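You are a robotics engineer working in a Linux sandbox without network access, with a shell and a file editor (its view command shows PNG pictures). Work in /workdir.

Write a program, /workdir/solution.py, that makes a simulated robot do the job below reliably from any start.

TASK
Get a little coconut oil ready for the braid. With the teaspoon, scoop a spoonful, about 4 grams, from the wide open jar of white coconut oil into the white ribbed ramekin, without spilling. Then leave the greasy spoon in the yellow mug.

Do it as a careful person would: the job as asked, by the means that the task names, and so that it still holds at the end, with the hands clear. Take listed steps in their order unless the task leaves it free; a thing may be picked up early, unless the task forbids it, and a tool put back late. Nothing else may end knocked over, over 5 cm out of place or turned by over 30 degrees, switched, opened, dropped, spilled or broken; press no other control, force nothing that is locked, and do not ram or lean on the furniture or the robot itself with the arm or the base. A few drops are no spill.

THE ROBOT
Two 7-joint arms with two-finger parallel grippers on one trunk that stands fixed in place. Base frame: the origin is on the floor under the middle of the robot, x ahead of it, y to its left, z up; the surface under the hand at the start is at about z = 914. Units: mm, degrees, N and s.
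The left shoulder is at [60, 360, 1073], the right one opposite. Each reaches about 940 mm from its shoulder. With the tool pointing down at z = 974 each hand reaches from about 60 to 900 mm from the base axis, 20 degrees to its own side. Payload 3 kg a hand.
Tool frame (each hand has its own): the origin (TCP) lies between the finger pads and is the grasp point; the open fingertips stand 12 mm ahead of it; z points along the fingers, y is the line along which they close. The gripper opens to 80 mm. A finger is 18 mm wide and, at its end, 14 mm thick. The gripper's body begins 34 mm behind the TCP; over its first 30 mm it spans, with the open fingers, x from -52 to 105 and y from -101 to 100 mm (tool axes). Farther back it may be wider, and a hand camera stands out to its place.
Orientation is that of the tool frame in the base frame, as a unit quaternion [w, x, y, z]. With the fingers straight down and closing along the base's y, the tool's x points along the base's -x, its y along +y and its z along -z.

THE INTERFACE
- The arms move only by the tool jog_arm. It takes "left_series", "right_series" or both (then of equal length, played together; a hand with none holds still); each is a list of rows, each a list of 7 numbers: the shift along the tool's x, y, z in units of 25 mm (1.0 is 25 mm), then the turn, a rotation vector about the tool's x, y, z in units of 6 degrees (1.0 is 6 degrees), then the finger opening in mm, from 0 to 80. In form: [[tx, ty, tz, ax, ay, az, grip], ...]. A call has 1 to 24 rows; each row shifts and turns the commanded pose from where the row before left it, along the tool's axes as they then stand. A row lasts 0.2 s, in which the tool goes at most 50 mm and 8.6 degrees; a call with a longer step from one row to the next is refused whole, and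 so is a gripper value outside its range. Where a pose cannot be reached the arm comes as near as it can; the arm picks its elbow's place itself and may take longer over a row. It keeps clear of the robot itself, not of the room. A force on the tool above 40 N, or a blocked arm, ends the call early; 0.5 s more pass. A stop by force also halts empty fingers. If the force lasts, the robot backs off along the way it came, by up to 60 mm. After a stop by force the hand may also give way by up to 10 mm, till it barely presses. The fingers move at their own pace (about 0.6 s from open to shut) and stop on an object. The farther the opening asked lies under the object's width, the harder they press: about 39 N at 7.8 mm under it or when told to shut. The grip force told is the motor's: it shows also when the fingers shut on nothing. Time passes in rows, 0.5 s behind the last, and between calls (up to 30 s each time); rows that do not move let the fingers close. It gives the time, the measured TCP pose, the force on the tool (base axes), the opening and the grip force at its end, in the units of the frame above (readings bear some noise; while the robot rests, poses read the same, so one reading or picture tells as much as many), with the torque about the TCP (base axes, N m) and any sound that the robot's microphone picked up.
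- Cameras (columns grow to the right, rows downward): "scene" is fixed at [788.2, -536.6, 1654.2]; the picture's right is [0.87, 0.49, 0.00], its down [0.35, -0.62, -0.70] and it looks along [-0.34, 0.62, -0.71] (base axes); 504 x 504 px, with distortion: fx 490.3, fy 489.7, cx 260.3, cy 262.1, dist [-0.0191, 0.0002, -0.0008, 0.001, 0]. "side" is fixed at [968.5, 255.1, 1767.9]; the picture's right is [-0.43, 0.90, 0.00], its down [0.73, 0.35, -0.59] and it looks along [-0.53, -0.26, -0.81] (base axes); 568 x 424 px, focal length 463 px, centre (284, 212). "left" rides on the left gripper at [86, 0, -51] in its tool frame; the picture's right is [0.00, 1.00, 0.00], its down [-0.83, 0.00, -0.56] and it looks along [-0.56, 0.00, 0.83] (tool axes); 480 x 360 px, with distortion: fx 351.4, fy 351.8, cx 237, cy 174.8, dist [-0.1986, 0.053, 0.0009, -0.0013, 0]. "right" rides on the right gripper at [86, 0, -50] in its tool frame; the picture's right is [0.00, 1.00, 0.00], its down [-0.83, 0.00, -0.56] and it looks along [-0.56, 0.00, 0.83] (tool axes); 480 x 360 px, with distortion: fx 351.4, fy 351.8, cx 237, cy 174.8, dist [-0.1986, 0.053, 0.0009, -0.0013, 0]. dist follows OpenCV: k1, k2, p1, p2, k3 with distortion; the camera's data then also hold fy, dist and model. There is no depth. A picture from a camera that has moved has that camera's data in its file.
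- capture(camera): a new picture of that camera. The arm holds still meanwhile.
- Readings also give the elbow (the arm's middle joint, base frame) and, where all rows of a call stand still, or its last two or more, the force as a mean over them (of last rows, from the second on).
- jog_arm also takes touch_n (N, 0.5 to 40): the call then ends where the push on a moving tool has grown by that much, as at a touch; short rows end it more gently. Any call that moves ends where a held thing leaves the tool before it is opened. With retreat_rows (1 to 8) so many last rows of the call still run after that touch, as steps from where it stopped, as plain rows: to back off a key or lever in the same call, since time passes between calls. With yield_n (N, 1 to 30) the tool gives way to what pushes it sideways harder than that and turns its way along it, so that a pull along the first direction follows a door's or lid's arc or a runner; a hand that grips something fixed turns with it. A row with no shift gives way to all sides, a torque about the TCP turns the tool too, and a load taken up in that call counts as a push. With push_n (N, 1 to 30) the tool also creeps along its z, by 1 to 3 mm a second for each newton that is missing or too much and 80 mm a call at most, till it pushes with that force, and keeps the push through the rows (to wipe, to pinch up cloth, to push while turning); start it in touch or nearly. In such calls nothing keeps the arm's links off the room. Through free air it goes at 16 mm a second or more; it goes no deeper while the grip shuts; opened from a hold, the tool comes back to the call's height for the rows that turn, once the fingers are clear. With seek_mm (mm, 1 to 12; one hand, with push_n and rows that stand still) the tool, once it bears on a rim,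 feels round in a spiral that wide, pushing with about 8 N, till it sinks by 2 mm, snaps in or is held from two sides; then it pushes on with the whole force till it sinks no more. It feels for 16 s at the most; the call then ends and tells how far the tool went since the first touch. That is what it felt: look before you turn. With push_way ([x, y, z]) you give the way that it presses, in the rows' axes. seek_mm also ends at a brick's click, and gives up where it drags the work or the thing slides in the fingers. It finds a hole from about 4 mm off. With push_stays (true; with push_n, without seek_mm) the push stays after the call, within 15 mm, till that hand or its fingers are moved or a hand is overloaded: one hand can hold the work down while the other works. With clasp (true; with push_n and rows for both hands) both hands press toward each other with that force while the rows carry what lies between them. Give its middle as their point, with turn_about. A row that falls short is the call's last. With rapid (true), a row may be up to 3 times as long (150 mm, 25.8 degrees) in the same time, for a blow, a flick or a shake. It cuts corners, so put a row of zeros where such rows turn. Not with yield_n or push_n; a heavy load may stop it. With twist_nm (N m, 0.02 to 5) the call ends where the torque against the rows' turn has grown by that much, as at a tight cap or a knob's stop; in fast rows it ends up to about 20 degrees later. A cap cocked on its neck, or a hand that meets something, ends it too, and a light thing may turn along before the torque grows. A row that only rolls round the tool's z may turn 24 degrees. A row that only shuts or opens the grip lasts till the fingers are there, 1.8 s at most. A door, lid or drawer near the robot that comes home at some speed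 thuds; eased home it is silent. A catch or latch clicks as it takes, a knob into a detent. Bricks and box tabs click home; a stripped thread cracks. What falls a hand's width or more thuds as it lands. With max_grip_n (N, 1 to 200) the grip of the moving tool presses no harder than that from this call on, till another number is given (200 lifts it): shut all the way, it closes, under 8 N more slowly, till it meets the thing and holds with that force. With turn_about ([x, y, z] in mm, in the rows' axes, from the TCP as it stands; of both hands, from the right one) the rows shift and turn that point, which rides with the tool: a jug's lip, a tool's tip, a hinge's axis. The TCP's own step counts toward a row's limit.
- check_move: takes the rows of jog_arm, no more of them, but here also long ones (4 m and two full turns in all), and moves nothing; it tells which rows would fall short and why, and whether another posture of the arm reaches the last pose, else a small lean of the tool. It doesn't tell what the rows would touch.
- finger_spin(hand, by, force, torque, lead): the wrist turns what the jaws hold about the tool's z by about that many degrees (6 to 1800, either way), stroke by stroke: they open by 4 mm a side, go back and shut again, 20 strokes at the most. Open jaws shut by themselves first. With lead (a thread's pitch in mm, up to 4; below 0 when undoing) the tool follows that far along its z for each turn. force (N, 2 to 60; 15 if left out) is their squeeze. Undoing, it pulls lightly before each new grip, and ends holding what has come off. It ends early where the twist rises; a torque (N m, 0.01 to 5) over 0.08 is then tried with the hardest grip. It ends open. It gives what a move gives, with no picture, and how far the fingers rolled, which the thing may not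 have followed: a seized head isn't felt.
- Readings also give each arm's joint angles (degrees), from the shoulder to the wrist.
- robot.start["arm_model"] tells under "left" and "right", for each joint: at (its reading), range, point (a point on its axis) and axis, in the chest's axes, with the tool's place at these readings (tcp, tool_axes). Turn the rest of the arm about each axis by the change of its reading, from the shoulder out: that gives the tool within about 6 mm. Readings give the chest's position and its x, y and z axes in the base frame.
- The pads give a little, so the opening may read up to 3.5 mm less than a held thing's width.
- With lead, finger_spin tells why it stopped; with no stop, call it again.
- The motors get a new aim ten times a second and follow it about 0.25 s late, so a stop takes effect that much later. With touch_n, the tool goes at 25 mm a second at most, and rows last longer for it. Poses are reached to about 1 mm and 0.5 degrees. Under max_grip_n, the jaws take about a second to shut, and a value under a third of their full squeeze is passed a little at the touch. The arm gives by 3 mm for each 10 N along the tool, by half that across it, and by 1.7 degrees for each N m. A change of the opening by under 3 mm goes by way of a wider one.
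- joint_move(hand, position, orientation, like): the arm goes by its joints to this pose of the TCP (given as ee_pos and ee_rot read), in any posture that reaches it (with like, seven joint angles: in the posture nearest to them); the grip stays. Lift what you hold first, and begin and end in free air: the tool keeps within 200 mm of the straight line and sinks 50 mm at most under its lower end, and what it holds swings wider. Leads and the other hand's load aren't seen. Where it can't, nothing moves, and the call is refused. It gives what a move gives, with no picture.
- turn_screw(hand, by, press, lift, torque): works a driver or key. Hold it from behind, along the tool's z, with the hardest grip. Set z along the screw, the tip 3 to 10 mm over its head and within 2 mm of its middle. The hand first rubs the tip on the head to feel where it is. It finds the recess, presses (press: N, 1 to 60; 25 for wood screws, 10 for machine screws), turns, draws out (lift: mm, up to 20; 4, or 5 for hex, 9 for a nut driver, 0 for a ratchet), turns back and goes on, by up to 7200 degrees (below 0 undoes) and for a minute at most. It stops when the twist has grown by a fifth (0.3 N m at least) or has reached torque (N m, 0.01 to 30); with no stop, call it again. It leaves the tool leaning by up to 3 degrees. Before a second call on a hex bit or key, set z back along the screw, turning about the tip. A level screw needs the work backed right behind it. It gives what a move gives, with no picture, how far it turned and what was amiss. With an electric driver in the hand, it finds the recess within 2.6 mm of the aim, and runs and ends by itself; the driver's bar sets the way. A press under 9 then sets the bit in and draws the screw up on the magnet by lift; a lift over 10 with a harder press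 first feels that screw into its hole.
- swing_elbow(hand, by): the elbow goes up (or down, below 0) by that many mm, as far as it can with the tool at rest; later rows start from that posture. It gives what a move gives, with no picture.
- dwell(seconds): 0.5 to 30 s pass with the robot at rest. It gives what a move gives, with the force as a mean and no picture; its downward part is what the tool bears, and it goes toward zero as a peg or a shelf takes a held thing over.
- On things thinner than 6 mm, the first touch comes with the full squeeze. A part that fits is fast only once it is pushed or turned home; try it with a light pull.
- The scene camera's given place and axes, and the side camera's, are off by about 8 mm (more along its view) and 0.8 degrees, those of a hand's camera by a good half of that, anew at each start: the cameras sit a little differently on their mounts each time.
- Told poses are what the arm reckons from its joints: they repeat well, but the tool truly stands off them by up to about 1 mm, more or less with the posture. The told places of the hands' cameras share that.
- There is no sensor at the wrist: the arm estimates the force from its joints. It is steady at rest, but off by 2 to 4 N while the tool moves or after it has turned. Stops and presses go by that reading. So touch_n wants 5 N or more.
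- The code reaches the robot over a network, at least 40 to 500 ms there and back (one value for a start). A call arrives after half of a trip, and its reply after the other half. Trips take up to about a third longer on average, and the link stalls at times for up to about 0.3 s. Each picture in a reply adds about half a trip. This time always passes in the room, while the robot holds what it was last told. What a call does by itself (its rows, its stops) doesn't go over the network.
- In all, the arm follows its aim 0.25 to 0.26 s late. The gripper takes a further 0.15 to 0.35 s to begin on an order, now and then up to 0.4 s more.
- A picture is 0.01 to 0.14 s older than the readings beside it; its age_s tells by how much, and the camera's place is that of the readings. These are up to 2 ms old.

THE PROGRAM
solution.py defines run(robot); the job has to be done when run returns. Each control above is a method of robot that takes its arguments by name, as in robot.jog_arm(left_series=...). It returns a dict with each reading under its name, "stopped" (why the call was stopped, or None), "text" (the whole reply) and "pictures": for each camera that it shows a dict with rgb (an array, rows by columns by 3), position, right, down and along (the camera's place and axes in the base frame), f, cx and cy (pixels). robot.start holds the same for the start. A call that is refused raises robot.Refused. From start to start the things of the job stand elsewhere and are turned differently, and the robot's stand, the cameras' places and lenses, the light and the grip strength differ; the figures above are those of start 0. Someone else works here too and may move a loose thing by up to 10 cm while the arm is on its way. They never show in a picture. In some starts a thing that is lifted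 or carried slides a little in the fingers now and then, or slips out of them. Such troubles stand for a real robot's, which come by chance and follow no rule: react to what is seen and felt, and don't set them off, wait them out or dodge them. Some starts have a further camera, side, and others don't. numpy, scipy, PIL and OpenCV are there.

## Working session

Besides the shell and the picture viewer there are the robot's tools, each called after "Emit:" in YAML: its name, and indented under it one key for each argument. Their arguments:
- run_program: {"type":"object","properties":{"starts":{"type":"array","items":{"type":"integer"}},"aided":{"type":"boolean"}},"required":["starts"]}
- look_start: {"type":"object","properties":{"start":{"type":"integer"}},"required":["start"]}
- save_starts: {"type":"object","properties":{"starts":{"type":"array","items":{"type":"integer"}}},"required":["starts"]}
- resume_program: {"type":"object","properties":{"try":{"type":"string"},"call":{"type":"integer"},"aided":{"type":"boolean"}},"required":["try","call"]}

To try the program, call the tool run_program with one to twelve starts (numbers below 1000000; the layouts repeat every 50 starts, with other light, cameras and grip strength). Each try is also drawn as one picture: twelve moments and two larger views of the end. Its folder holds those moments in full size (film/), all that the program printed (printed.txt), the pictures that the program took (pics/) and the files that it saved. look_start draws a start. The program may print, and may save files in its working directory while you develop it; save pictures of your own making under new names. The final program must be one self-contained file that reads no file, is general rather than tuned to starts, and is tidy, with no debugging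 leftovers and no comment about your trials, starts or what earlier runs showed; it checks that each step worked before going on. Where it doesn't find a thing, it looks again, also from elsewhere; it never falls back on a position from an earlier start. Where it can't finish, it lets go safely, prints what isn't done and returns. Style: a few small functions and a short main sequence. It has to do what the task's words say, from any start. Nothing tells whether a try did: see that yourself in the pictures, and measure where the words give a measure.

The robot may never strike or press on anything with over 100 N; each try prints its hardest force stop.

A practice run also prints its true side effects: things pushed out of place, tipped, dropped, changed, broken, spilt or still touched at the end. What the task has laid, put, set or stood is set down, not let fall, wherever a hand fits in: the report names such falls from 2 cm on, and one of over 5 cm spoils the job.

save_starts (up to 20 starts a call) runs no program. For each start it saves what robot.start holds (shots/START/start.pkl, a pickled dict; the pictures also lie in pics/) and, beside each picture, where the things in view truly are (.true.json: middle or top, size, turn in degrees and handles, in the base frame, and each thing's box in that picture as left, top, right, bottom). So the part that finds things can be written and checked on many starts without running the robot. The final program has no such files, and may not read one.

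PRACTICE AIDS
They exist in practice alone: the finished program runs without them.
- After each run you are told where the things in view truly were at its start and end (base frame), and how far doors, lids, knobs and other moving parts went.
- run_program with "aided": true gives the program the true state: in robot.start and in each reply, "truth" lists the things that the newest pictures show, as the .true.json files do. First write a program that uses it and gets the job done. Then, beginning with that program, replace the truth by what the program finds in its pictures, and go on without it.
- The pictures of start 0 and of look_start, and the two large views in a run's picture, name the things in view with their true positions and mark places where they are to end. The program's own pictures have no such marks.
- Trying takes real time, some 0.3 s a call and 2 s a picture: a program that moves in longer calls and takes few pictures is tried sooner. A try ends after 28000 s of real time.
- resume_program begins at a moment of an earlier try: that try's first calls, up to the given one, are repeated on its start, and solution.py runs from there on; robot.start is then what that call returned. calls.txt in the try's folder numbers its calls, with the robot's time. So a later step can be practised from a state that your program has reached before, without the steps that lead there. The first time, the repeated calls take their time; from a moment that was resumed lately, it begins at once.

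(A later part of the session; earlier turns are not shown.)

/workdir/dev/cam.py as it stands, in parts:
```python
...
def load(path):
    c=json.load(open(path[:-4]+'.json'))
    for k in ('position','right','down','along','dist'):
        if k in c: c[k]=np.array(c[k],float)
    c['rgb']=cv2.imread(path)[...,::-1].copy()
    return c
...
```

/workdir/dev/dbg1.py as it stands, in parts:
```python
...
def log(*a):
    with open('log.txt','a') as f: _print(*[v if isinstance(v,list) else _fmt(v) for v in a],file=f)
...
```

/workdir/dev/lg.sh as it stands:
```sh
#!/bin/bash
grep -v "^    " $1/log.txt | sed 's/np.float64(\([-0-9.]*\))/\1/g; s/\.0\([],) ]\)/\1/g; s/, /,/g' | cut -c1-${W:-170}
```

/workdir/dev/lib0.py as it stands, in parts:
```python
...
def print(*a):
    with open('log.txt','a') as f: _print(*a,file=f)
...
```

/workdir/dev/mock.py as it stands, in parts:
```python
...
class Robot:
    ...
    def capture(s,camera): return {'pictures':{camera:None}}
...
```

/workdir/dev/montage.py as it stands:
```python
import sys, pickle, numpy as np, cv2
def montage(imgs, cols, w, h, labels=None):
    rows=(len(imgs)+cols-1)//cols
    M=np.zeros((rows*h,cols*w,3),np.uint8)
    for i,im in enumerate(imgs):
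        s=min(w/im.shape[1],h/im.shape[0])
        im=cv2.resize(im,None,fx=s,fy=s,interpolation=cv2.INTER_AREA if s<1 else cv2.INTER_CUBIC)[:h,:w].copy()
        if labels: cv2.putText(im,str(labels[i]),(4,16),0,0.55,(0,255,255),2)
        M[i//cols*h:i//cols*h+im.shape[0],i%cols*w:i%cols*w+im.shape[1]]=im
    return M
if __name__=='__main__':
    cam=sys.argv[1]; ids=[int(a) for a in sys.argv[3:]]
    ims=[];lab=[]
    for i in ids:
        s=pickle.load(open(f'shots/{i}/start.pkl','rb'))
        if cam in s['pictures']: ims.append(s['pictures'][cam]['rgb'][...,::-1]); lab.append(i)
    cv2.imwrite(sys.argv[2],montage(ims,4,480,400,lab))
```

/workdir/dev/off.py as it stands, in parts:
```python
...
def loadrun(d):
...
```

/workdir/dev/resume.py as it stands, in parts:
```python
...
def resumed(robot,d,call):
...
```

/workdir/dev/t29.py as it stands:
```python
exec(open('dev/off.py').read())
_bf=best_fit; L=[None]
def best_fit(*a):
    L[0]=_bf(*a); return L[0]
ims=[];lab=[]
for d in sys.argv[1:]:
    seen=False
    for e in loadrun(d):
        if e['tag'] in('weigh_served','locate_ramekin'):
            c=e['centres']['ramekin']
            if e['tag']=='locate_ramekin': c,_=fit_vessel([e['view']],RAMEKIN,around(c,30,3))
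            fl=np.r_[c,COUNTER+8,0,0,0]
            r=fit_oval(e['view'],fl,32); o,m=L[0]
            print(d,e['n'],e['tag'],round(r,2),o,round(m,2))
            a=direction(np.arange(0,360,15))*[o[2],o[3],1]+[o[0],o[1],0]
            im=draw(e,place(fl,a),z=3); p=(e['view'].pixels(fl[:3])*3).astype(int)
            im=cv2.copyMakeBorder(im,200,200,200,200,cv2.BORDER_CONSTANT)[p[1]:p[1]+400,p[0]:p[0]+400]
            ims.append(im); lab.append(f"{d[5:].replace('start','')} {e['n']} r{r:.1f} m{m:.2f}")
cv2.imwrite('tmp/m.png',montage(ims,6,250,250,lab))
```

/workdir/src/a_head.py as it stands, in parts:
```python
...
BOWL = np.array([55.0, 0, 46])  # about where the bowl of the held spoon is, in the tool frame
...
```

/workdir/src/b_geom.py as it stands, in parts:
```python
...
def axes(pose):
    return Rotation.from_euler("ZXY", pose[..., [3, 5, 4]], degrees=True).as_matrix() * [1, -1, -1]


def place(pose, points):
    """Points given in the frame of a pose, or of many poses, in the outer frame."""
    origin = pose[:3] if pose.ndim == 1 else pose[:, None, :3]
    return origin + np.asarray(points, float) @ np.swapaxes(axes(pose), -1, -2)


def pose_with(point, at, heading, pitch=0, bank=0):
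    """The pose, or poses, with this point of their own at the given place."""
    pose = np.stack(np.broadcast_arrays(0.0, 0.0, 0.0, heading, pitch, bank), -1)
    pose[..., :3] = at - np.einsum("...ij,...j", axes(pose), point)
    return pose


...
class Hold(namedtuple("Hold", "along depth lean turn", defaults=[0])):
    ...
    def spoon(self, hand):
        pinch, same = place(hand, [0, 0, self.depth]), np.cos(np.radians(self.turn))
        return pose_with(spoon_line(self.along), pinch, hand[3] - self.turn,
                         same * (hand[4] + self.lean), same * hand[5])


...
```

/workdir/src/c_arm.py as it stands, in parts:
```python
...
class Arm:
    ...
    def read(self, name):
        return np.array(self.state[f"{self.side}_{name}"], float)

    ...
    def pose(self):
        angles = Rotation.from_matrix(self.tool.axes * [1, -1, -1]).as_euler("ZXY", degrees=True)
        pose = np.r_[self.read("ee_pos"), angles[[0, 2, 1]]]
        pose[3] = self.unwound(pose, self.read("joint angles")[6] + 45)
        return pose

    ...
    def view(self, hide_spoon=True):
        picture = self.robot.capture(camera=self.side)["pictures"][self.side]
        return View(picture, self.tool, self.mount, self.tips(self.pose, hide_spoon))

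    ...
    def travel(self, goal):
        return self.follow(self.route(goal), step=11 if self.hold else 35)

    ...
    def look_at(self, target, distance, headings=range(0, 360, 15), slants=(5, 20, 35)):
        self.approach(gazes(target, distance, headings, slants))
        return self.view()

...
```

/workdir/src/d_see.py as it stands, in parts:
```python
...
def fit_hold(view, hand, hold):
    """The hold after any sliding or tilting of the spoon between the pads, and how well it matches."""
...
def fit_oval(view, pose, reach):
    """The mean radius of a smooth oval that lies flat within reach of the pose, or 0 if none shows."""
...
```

View /workdir/tmp/m.png

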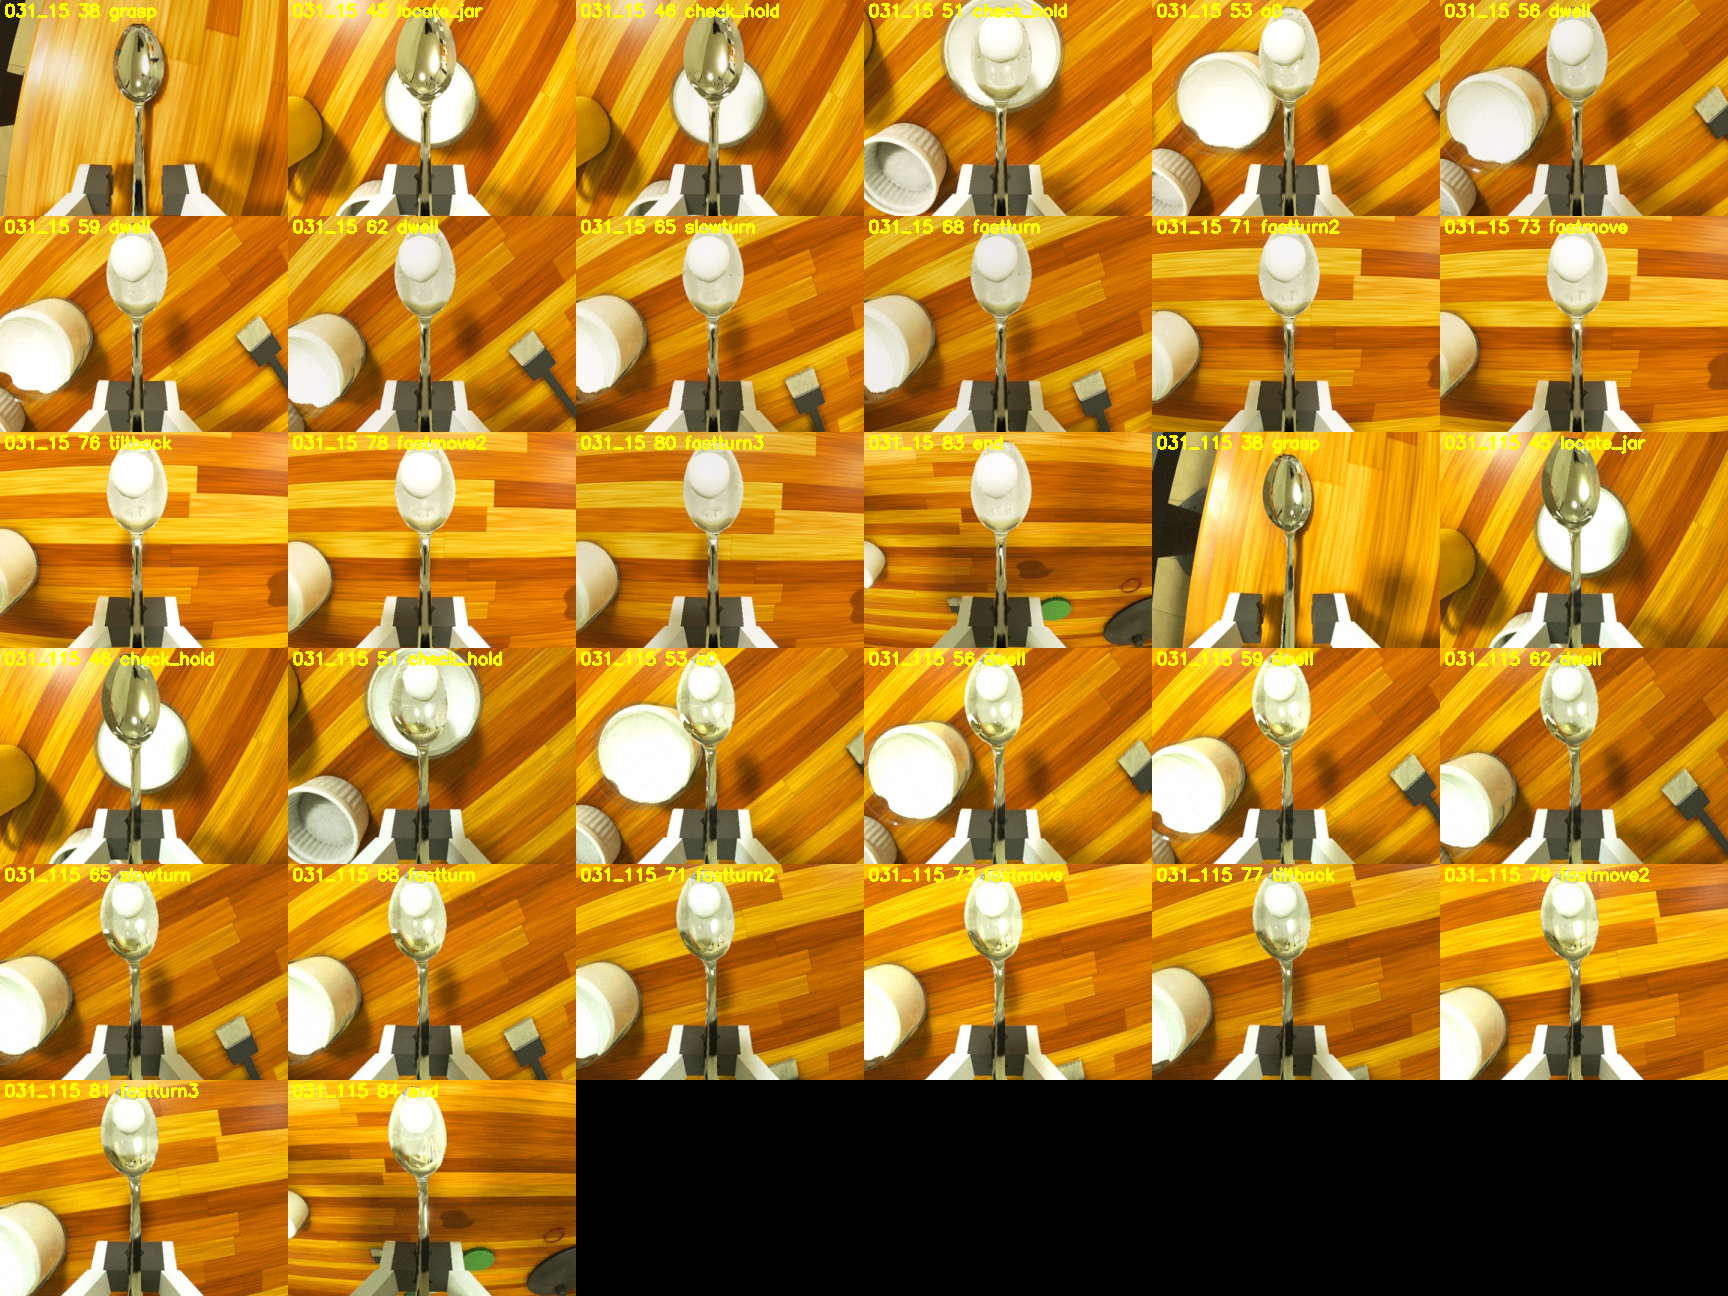

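```bash
cd /workdir && tail -32 runs/031_start15/log.txt | cut -c1-150; ls runs/031_start15/film
```

```text
    41 r 72.9 1 [434, 25, 950] [103, -35] w 6.2 F [0, 0, -2] q [16, 5, 26, 136, 56, 34, 72]
> scoop 4.0 call 41
> locate jar call 41
    43 r 76.9 14 [527, -25, 1023] [110, -33] w 6.2 F [0, 1, -2] q [9, 7, 19, 121, 39, 54, 74]
    44 r 80.7 14 [656, -92, 1067] [120, -29] w 6.2 F [0, 1, -1] q [3, 23, 17, 90, 23, 75, 71]
 vessel jar [639.3, -59.0] match 0.76 err [-0.7, 1.0]
> check_hold call 45
 hold (-14.06, 7.86, 35.06) match 0.8 mid [647.0, -77.3, 1056.8] [120.1, 5.9, -0.2] true [648.0, -79.0, 1056.0] yaw 120.0 tilt 7
 chose right (140.0, 0) effort 3.87
    48 r 84.9 7 [687, -98, 1082] [140, 15] w 6.2 F [-1, 1, -1] q [17, 20, 10, 92, -19, 64, 74]
    49 r 89.7 20 [662, -78, 1012] [140, 16] w 6.2 F [0, 2, 1] q [19, 20, 10, 102, -23, 54, 82]
    50 r 94.5 20 [687, -99, 1041] [140, -20] w 6.2 F [-1, 0, -2] q [5, 33, 17, 77, 8, 82, 59]
> check_hold call 50
 hold (-13.76, 7.86, 35.56) match 0.53 mid [674.9, -88.9, 1028.1] [140.1, 15.7, 0.1] true [676.0, -90.0, 1028.0] yaw 140.0 tilt 15
 lump 11.0 ([1.5, -0.8, 11.6, 10.4], 0.62)
> wipe call 51
    52 r 98.0 7 [690, -34, 1054] [140, -20] w 6.2 F [-1, 1, 0] q [11, 39, 18, 65, 7, 85, 65]
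    55 r 109.3 6 [692, -8, 1054] [140, -20] w 6.2 F [0, 1, 0] q [14, 43, 18, 59, 6, 87, 67]
    58 r 120.5 5 [692, 17, 1056] [140, -20] w 6.2 F [1, 0, -1] q [16, 46, 18, 54, 6, 88, 69]
    61 r 131.7 5 [691, 42, 1054] [140, -20] w 6.2 F [-1, 0, -1] q [19, 51, 18, 45, 5, 92, 71]
    63 r 137.2 21 [682, 46, 1046] [156, -19] w 6.2 F [-1, 2, 0] q [23, 61, 19, 26, 0, 104, 58]
    64 r 138.2 4 [681, 46, 1046] [156, -19] w 6.2 F [0, 2, 0] q [23, 62, 19, 26, 0, 104, 58]
    66 r 139.6 14 [680, 46, 1046] [157, -19] w 6.2 F [2, 1, 0] q [23, 61, 19, 28, 0, 104, 57]
    67 r 140.7 13 [679, 47, 1046] [157, -19] w 6.2 F [0, 2, 1] q [23, 61, 19, 28, 0, 104, 57]
    69 r 142.1 3 [677, 48, 1046] [159, -19] w 6.2 F [0, 1, -2] q [24, 61, 19, 28, 0, 104, 56]
    70 r 145.7 14 [617, 85, 1054] [180, -20] w 6.2 F [-1, 0, -1] q [26, 52, 21, 41, -4, 103, 41]
    72 r 148.1 4 [616, 98, 1054] [180, -20] w 6.2 F [0, -1, 2] q [31, 61, 20, 25, -4, 110, 42]
    74 r 149.6 22 [616, 98, 1054] [180, -20] w 6.2 F [1, 0, 2] q [31, 62, 19, 23, -4, 111, 42]
    77 r 156.8 3 [611, 89, 1050] [180, -23] w 6.2 F [-1, 2, 0] q [29, 62, 20, 25, -3, 113, 42]
    79 r 158.2 11 [610, 89, 1048] [-179, -24] w 6.2 F [1, 2, 1] q [29, 61, 20, 27, -2, 112, 41]
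    82 r 164.0 21 [458, 230, 1177] [180, 1] w 6.2 F [1, -1, 0] q [45, 33, 18, 57, -10, 90, 60]
END 164.0 true [450.0, 230.0, 1159.0] yaw 180.0 tilt 37
00_0s.png
01_11s.png
02_24s.png
03_52s.png
04_64s.png
05_77s.png
06_83s.png
07_95s.png
08_118s.png
09_137s.png
10_155s.png
11_165s.png
```

View /workdir/runs/031_start15/film.png

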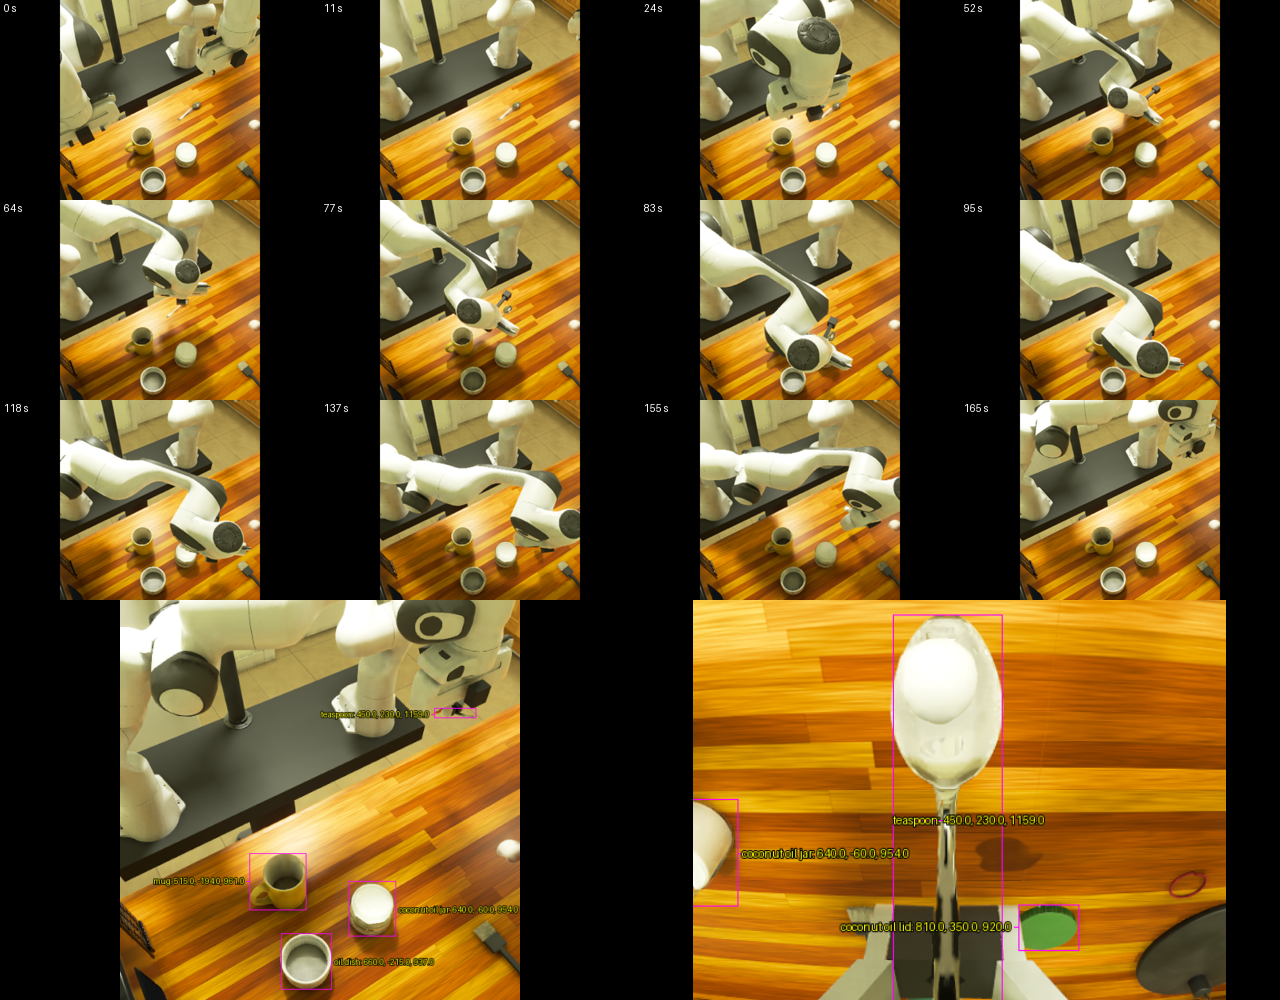

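```bash
cd /workdir && cat > dev/t31.py <<'E'
exec(open('dev/off.py').read())
_bf=best_fit; L=[None]
def best_fit(*a):
    L[0]=_bf(*a); return L[0]
for d in sys.argv[1:]:
    last=None; print(d)
    for e in loadrun(d):
        if e.get('hold') and e['tag'] not in('locate_jar','locate_ramekin','locate_mug','weigh_served'):
            h,m=fit_hold(e['bare'],e['hand'],e['hold']); sp=h.spoon(e['hand']); b=place(sp,[54,0,-7])
            r=fit_oval(e['bare'],np.r_[b,sp[3:]],19); o,m=L[0]
            mv=(b-last)@axes(sp) if last is not None else 0; last=b
            if r: print(' ',e['n'],e['tag'],'r',round(r,1),'at',o[:2],'moved',mv,'pitch',round(sp[4]),'head',round(sp[3]))
E
python dev/t31.py runs/031_start15 runs/029_start1[345] runs/030_start1[678] runs/030_start65
```

```text
runs/031_start15
  51 check_hold r 11.0 at [ 1.5 -0.8] moved [-16.1  -9.4  43.8] pitch 16 head 140
  53 a0 r 9.8 at [-0.8 -3.1] moved [ 34.6  52.4 -24. ] pitch 14 head 140
  56 dwell r 9.9 at [-1.1 -3. ] moved [14.5 20.7 -4.6] pitch 13 head 140
  59 dwell r 9.7 at [-0.8 -3.1] moved [15.1 19.4 -4.2] pitch 13 head 140
  62 dwell r 9.8 at [-1.5 -3. ] moved [16.7 18.4 -2.1] pitch 13 head 140
  65 slowturn r 9.8 at [-1.4 -2.8] moved [ 14.9 -18.6   5.1] pitch 14 head 156
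  68 fastturn r 9.9 at [-1.3 -2.9] moved [ 1.9 -1.5 -0.4] pitch 14 head 157
  71 fastturn2 r 11.7 at [ 1.7 -2.1] moved [ 63.4  12.3 -24.6] pitch 14 head -180
  73 fastmove r 11.5 at [ 1.4 -2.4] moved [ 0.9 12.3 -0.1] pitch 14 head -180
  76 tiltback r 9.7 at [-0.9 -2.3] moved [ 0.4  0.8 -0.4] pitch 13 head -180
  78 fastmove2 r 9.7 at [-0.9 -2.1] moved [ 6.4 -9.8 -0.7] pitch 10 head -180
  80 fastturn3 r 9.8 at [-1.  -2.2] moved [ 1.8 -1.1  1.5] pitch 10 head -179
  83 end r 10.0 at [-0.8 -2.6] moved [  54.3  143.  -161.3] pitch 35 head 180
runs/029_start13
  71 check_hold r 9.8 at [1.9 1.1] moved [-10.    2.2  46.9] pitch 17 head -30
  75 check_hold r 8.2 at [1.8 0.8] moved [  93.5 -246.3  -15. ] pitch 5 head -30
runs/029_start14
  53 check_hold r 10.3 at [2.1 0.6] moved [-5.6 14.9 48. ] pitch 18 head -60
  57 check_hold r 11.2 at [ 5.  -0.1] moved [  78.3 -174.2  -15.1] pitch 6 head -60
runs/029_start15
  38 check_hold r 9.7 at [2.1 0.4] moved [-15.2 -12.5  46. ] pitch 16 head 150
  42 check_hold r 8.0 at [-0.1 -0.2] moved [ 25.5   0.9 -42.2] pitch 5 head 135
  48 check_hold r 10.0 at [2.5 0.5] moved [-14.8 -10.   45.9] pitch 16 head 150
  52 check_hold r 9.1 at [3.9 4. ] moved [ -62.8 -127.9   -1.6] pitch 5 head 150
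runs/030_start16
  55 check_hold r 8.2 at [1.2 0.5] moved [-20.9  -3.1  38.1] pitch 12 head -60
  59 check_hold r 6.2 at [-1.9  0.4] moved [ 27.2  -0.2 -40.2] pitch 1 head -60
  65 check_hold r 12.4 at [1.1 1.2] moved [-12.7   5.4  49.2] pitch 15 head -60
  69 check_hold r 11.0 at [-2.2  0.7] moved [ 28.7  -0.8 -45.8] pitch -1 head -60
  75 check_hold r 10.0 at [2.6 1.4] moved [-21.9  -2.4  47.6] pitch 12 head -60
  79 check_hold r 9.2 at [3.6 3.6] moved [ -87.9 -159.8  -21.1] pitch -5 head -60
runs/030_start17
  52 check_hold r 9.6 at [2.9 0.7] moved [-15.3  -0.7  42.6] pitch 15 head 150
  56 check_hold r 9.5 at [2.7 0.7] moved [ 22.8   0.3 -40.7] pitch 6 head 150
  62 check_hold r 9.3 at [ 2.  -0.4] moved [-16.   -0.3  47.8] pitch 18 head 150
  66 check_hold r 8.1 at [-0.6 -0.2] moved [ 22.7   0.7 -41.8] pitch 8 head 150
  72 check_hold r 8.2 at [ 4.5 -0.1] moved [-19.9  -0.7  40.7] pitch 15 head 150
  76 check_hold r 6.8 at [0.8 0.6] moved [ 22.3  -1.5 -38.8] pitch 6 head 150
  82 check_hold r 10.6 at [ 2.1 -0.4] moved [-13.    1.   40.9] pitch 15 head 150
  87 check_hold r 11.0 at [4.3 0. ] moved [ 224.1 -173.4  -30.8] pitch 8 head -45
runs/030_start18
  41 check_hold r 10.8 at [1.4 0.4] moved [-11.3   2.4  49.5] pitch 18 head -30
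  46 check_hold r 9.8 at [5.3 1.2] moved [241.6 -64.3 -60.1] pitch 14 head -30
runs/030_start65
  39 check_hold r 9.1 at [2.3 0. ] moved [-17.2  -7.2  39.8] pitch 15 head 140
  43 check_hold r 7.5 at [-1.3 -0.1] moved [ 20.5   1.1 -38.6] pitch 7 head 135
  49 check_hold r 10.3 at [2.3 0.1] moved [-10.   -7.8  45.5] pitch 18 head 150
  53 check_hold r 9.0 at [4.2 0.4] moved [ -73.9 -124.8   15.5] pitch 12 head 150
```

```bash
cd /workdir && python dev/t29.py runs/030_start65 runs/030_start1[678] | grep -v " 0.0 "; python - <<'E'
import pickle
D=pickle.load(open('/workdir/runs/030_start18/data.pkl','rb'))
print(D[-1]['truth']['oil dish'],D[-1]['truth']['coconut oil jar'],D[-1]['truth'].keys())
E
cat dev/dz.py
```

```text
runs/030_start65 62 weigh_served 13.23 [-2.3 -4.4 12.5 14. ] 0.61
runs/030_start65 77 locate_ramekin 13.39 [-2.  -4.1 12.8 14. ] 0.77
runs/030_start16 88 weigh_served 14.09 [-0.1  7.  13.6 14.6] 0.63
runs/030_start17 96 weigh_served 12.23 [-4.4 -8.  12.1 12.4] 0.61
runs/030_start17 113 locate_ramekin 11.32 [-3.4 -8.2 11.2 11.4] 0.56
runs/030_start18 55 weigh_served 12.15 [-0.1  3.2 12.  12.3] 0.59
runs/030_start18 71 locate_ramekin 13.5 [ 0.4  0.4 12.9 14.1] 0.59
{'name': 'oil dish', 'centre': [778.0, -130.0, 937.0], 'size': [90.0, 88.0, 46.0], 'yaw': 34.0, 'tilt': 0, 'foot_top_z': [914.0, 960.0]} {'name': 'coconut oil jar', 'centre': [541.0, -70.0, 954.0], 'size': [84.0, 84.0, 80.0], 'yaw': -61.0, 'tilt': 0, 'foot_top_z': [914.0, 994.0]} dict_keys(['teaspoon', 'coconut oil jar', 'oil dish', 'mug', 'reheat key', 'thirty second key', 'ten second key', 'three key', 'two key', 'one key', 'six key', 'five key', 'four key', 'nine key', 'eight key', 'seven key', 'start key', 'door release button', 'microwave door', 'stop key', 'popcorn key', 'drink key', 'plate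 key', 'soften key', 'coconut oil lid', 'elastic hair tie', 'oil brush', 'coconut oil lump', 'melting dish', 'brush pot', 'microwave', 'glass turntable', 'zero key'])
import sys,cv2,pickle
sys.path.insert(0,'dev')
from montage import montage
cols=int(sys.argv[1]); sc=float(sys.argv[2]); ims=[];lab=[]
for a in sys.argv[3:]:
    d,r=a.split(':'); R=[[int(x) for x in p.split('-')] for p in r.split(',')]; d='runs/'+d.replace('_','_start')
    for e in pickle.load(open(d+'/data.pkl','rb')):
        if any(p[0]<=e['n']<=p[-1] for p in R) and e['hold']: ims.append(e['pic']['rgb'][10:210,160:320,::-1]); lab.append(a.split(':')[0]+f" {e['n']}")
cv2.imwrite('tmp/m.png',montage(ims,cols,int(160*sc),int(200*sc),lab))
```

View /workdir/tmp/m.png

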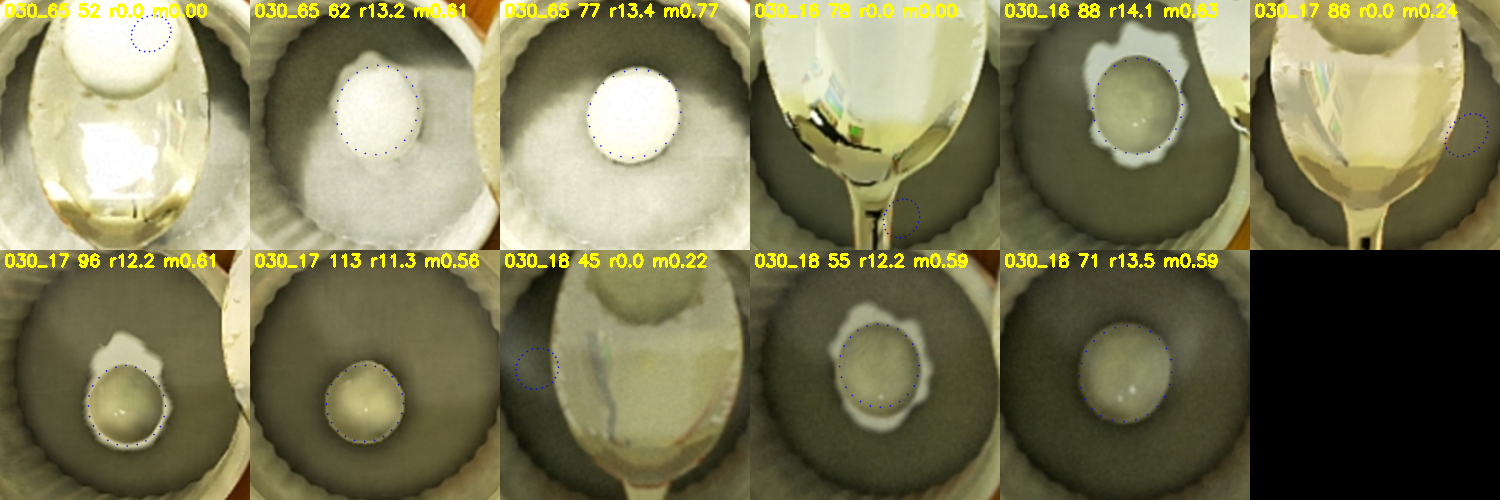

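```bash
cd /workdir && cat dev/resume.py; sed -n 76,98p runs/030_start17/calls.txt | cut -c1-100; grep -A22 "call 75" runs/030_start17/log.txt | cut -c1-150; python dev/dz.py 7 1.5 030_17:52,62,72,82,87,92 030_18:41,46,51 029_14:53,57 029_13:71,75 030_65:49,53; cat > solution.py <<'E'
def run(robot):
    robot.capture(camera="right")
E
```

```text
import pickle as _pk
def resumed(robot,d,call):
    D=[e for e in _pk.load(open(f'/workdir/runs/{d}/data.pkl','rb')) if e['n']<=call]
    S0=_pk.load(open('/workdir/shots/0/start.pkl','rb'))
    robot.start={**S0,**robot.start,'pictures':S0['pictures']}
    cook=Cook(robot)
    for a in cook.arms: a.mount=Frame(*[e for e in D if e['side']==a.side][-1]['mount'])
    e=D[-1]; cook.arm=cook.arms[e['side']=='right']; cook.room.centres={v:e['centres'][v.name] for v in (JAR,RAMEKIN,MUG)}; cook.room.microwave=-345
    cook.spoon=Spoon(1,np.zeros(6),None)
    if e['hold']: cook.arm.hold=Hold(*e['hold'][:4]); cook.arm.opening=0.; cook.check_hold()
    return cook
76 137.2 s capture
77 137.9 s check_move
78 139.8 s jog_arm
79 144.0 s jog_arm
80 148.3 s jog_arm
81 151.9 s dwell
82 152.1 s capture
83 153.2 s check_move
84 158.1 s jog_arm
85 163.0 s jog_arm
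86 163.2 s capture
87 163.5 s capture
88 164.2 s check_move
89 166.1 s jog_arm
90 171.1 s jog_arm
91 175.8 s jog_arm
92 175.9 s capture
93 187.3 s dwell
94 187.5 s check_move
95 190.7 s jog_arm
96 190.9 s capture
97 192.3 s check_move
98 197.2 s jog_arm
> check_hold call 75
 hold (-7.73, 7.86, 34.94) match 0.74 mid [538.5, -50.8, 1057.0] [150.5, 6.0, 0.1] true [540.0, -51.0, 1058.0] yaw 151.0 tilt 6
 chose right (150.0, 0) effort 5.74
    78 r 139.8 6 [567, -66, 1078] [150, 15] w 5.8 F [1, 1, -1] q [4, 3, 30, 116, -19, 56, 74]
    79 r 144.0 18 [539, -50, 1008] [150, 16] w 5.8 F [1, -1, -3] q [6, 6, 30, 123, -24, 47, 82]
    80 r 148.3 18 [566, -66, 1042] [150, -20] w 5.8 F [0, -1, -2] q [-6, 17, 34, 103, 8, 74, 55]
> check_hold call 81
 hold (-7.65, 7.86, 35.31) match 0.6 mid [557.5, -61.0, 1029.1] [150.1, 14.9, -0.0] true [559.0, -62.0, 1030.0] yaw 150.0 tilt 14
 lump 10.58 ([2.1, -0.4, 11.1, 10.1], 0.64)
> wipe call 82
> locate ramekin call 82
    84 r 158.1 21 [647, -29, 1037] [-112, -26] w 5.8 F [4, -2, 0] q [15, 46, 34, 60, -35, 104, -24]
    85 r 163.0 21 [751, -29, 1034] [-45, -29] w 5.6 F [4, -1, 1] q [8, 45, 38, 68, -57, 77, -83]
 vessel ramekin [778.3, -55.8] match 1.0 err [0.3, 0.2]
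> check_hold call 86
 hold (-5.14, 7.86, 36.94) match 0.76 mid [757.0, -35.0, 1022.2] [314.9, 7.8, -0.2] true [756.0, -34.0, 1023.0] yaw -45.0 tilt 7
 chose right (300.0, 0) effort 95.96
    89 r 166.1 6 [754, -14, 1015] [-60, -17] w 5.4 F [5, -2, 0] q [12, 55, 38, 51, -48, 85, -77]
    90 r 171.1 21 [761, -27, 993] [-60, 27] w 5.4 F [4, -3, 0] q [-3, 67, 57, 44, -24, 85, -90]
    91 r 175.8 20 [755, -14, 1016] [-60, -17] w 5.4 F [5, -2, 0] q [12, 55, 38, 51, -47, 85, -77]
> check_hold call 91
 hold (-2.06, 7.86, 36.0) match 0.77 mid [756.6, -16.3, 1003.2] [299.9, 19.2, 0.3] true [755.0, -15.0, 1004.0] yaw -60.0 tilt 19
 lump 0.0 ([-0.5, 4.2, 9.8, 9.2], 0.27)
```

View /workdir/tmp/m.png

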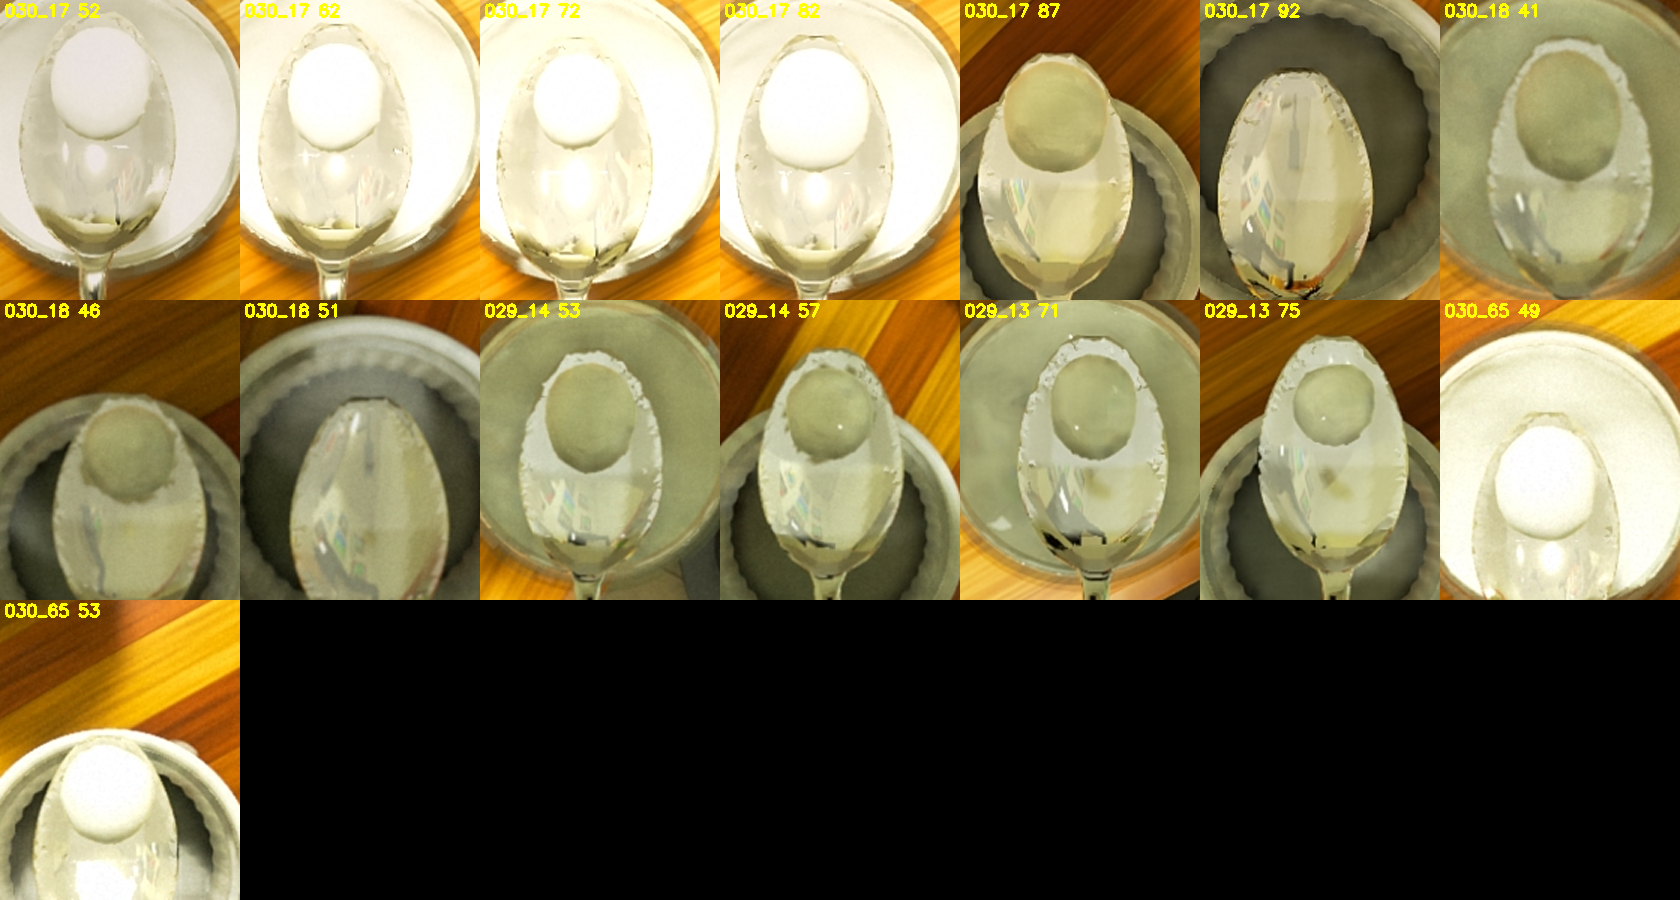

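```bash
cd /workdir && cat > dev/e14.py <<'E'
def run(robot):
    cook=resumed(robot,'030_start17',96); arm=cook.arm
    arm.travel(pose_with(BOWL,[640,80,1060],arm.pose[3]+0,-20))
    arm.view()
    b=place(arm.hold.spoon(arm.pose),[54,0,-5]); log('bowl',b,arm.pose)
    L=cook.arms[0]
    try: L.look_at(b,150,range(0,360,15),(80,70))
    except Trouble as t: log(str(t))
    robot.capture(camera='scene')
E
cat src/*.py dev/resume.py dev/e14.py dev/dbg1.py > solution.py
```

```text
(no output)
```

Emit:
resume_program:
  try: "030_start17"
  call: 96
  aided: true

```text
start 17: the program ran to its end; ended at 204 s after 22 calls; force stops 0; side effects: spoon is still touched; picture: runs/032_start17/film.png
truly, at the start (base frame, mm): teaspoon middle [559.0, 113.0, 921.0], turned 143.0 degrees; coconut oil jar middle [517.0, -37.0, 954.0], turned 46.0 degrees; oil dish middle [778.0, -56.0, 937.0], turned -126.0 degrees; mug middle [817.0, -269.0, 961.0], turned 137.0 degrees; pizza key middle [553.0, -398.0, 1092.0], slid to -0.0 (shut 0.0, open 2.0); potato key middle [574.0, -398.0, 1092.0], slid to -0.0 (shut 0.0, open 2.0); veg key middle [553.0, -398.0, 1078.0], slid to -0.0 (shut 0.0, open 2.0); popcorn key middle [595.0, -398.0, 1092.0], slid to -0.0 (shut 0.0, open 2.0); plate key middle [574.0, -398.0, 1078.0], slid to -0.0 (shut 0.0, open 2.0); melt key middle [553.0, -398.0, 1064.0], slid to -0.0 (shut 0.0, open 2.0); drink key middle [595.0, -398.0, 1078.0], slid to -0.0 (shut 0.0, open 2.0); soften key middle [574.0, -398.0, 1064.0], slid to -0.0 (shut 0.0, open 2.0); one minute key middle [553.0, -398.0, 1050.0], slid to -0.0 (shut 0.0, open 2.0); reheat key middle [595.0, -398.0, 1064.0], slid to -0.0 (shut 0.0, open 2.0); thirty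 second key middle [574.0, -398.0, 1050.0], slid to -0.0 (shut 0.0, open 2.0); ten second key middle [595.0, -398.0, 1050.0], slid to -0.0 (shut 0.0, open 2.0)
truly, at the end (base frame, mm): teaspoon middle [607.0, 138.0, 1073.0], turned -60.0 degrees; coconut oil jar middle [517.0, -37.0, 954.0], turned 46.0 degrees; oil dish middle [778.0, -56.0, 937.0], turned -126.0 degrees; mug middle [817.0, -269.0, 961.0], turned 137.0 degrees; oil brush middle [970.0, 165.0, 918.0], turned -177.0 degrees; coconut oil lid middle [910.0, 400.0, 920.0], turned -180.0 degrees; coconut oil lump middle [995.0, 275.0, 930.0]; melting dish middle [995.0, 275.0, 929.0], turned -180.0 degrees
truly, parts that move: pizza key slides from 0 (shut) to 2 (open) mm: -0 at the start, -0 to -0 on the way, -0 at the end; potato key slides from 0 (shut) to 2 (open) mm: -0 at the start, -0 to -0 on the way, -0 at the end; veg key slides from 0 (shut) to 2 (open) mm: -0 at the start, -0 to -0 on the way, -0 at the end; popcorn key slides from 0 (shut) to 2 (open) mm: -0 at the start, -0 to -0 on the way, -0 at the end; plate key slides from 0 (shut) to 2 (open) mm: -0 at the start, -0 to -0 on the way, -0 at the end; melt key slides from 0 (shut) to 2 (open) mm: -0 at the start, -0 to -0 on the way, -0 at the end; drink key slides from 0 (shut) to 2 (open) mm: -0 at the start, -0 to -0 on the way, -0 at the end; soften key slides from 0 (shut) to 2 (open) mm: -0 at the start, -0 to -0 on the way, -0 at the end
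```

```bash
cd /workdir; dev/lg.sh runs/032_start17; ls runs/032_start17/pics; python - <<'E'
import sys,cv2,glob
sys.path.insert(0,'dev')
from montage import montage
fs=sorted(glob.glob('runs/032_start17/pics/*.png'))[-4:]
cv2.imwrite('tmp/m.png',montage([cv2.imread(f) for f in fs],2,720,560,[f[-14:] for f in fs]))
E
```

```text
> check_hold call 0
 hold (-2.18,7.86,34.81) match 0.75 mid [711.2,-61.2,1024.7] [300,5.8,-0.4] true [711,-60,1025] yaw -60 tilt 7
bowl [634.6,90.2,1056.2] [607.2,138.3,1084.1,299.8,-20.2,-0.1]
  check 4 left hand would fall short: row 4,5,6,7,8 (row 4: the arm would meet the other arm; short by 12 mm and 2 degrees; no clear posture reaches the last pose
  check 5 left hand would fall short: row 5,6,7,8,9 (row 5: the arm would meet the other arm; short by 45 mm and 10 degrees; no clear posture reaches the last pos
  check 6 left hand would fall short: row 5,6,7,8,9 (row 5: the arm would meet the other arm; short by 38 mm and 10 degrees; no clear posture reaches the last pos
  check 7 left hand would fall short: row 4,5,6,7,8,9 (row 4: the arm would meet the other arm; short by 58 mm and 6 degrees; no clear posture reaches the last p
  check 8 left hand would fall short: row 3,4,5,6,7,8,9 (row 3: the arm would meet the other arm; short by 5 mm and 0 degrees; no clear posture reaches the last
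  check 9 left hand would fall short: row 5,6,7,8,9 (row 5: the arm would meet the other arm; short by 31 mm and 10 degrees; no clear posture reaches the last pos
  check 10 left hand would fall short: row 3,4,5,6,7,8,9 (row 3: the arm would meet the other arm; short by 10 mm and 1 degrees; no clear posture reaches the las
  check 11 left hand would fall short: row 3,4,5,6,7,8,9 (row 3: the arm would meet the other arm; short by 7 mm and 1 degrees; no clear posture reaches the last
 chose left None effort False
  check 13 left hand would fall short: row 1,2,3,4,5,6,7 (row 1: the arm would meet the other arm; short by 26 mm and 7 degrees; no clear posture reaches the las
  check 14 left hand would fall short: row 1,2,3,4,5,6,7 (row 1: the arm would meet the other arm; short by 25 mm and 7 degrees; no clear posture reaches the las
  check 15 left hand would fall short: row 1,2,3,4,5,6,7,8 (row 1: the arm would meet the other arm; short by 23 mm and 7 degrees; no clear posture reaches the 
  check 16 left hand would fall short: row 1,2,3,4,5,6,7 (row 1: the arm would meet the other arm; short by 24 mm and 4 degrees; no clear posture reaches the las
  check 17 left hand would fall short: row 1,2,3,4,5,6,7 (row 1: the arm would meet the other arm; short by 25 mm and 3 degrees; no clear posture reaches the las
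  check 18 left hand would fall short: row 1,2,3,4,5,6,7,8,9 (row 1: the arm would meet the other arm; short by 21 mm and 7 degrees; no clear posture reaches t
  check 19 left hand would fall short: row 1,2,3,4,5,6,7 (row 1: the arm would meet the other arm; short by 26 mm and 4 degrees; no clear posture reaches the las
  check 20 left hand would fall short: row 1,2,3,4,5,6,7 (row 1: the arm would meet the other arm; short by 25 mm and 5 degrees; no clear posture reaches the las
 chose left None effort False
the left arm cannot reach its work
END 203.6 true [607,138,1073] yaw -60 tilt 17
120_right.json
120_right.png
121_right.json
121_right.png
124_right.json
124_right.png
143_scene.json
143_scene.png
```

View /workdir/tmp/m.png

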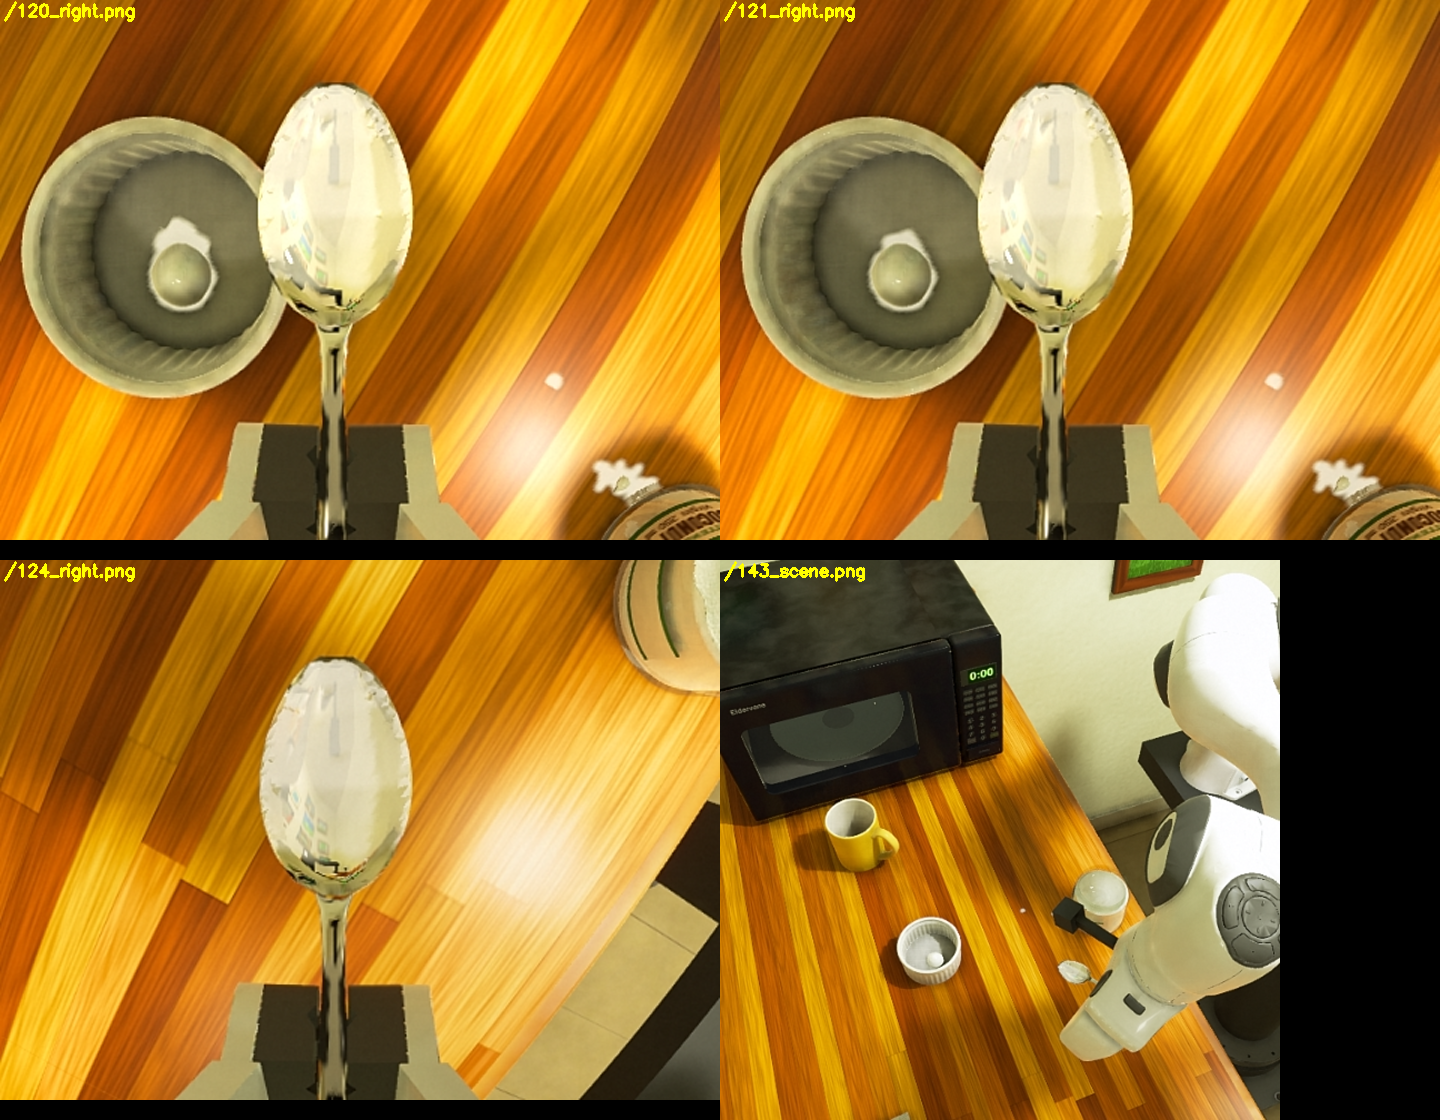

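```bash
cd /workdir; cat > solution.py <<'E'
def run(robot):
    robot.capture(camera="scene")
E
```

```text
(no output)
```

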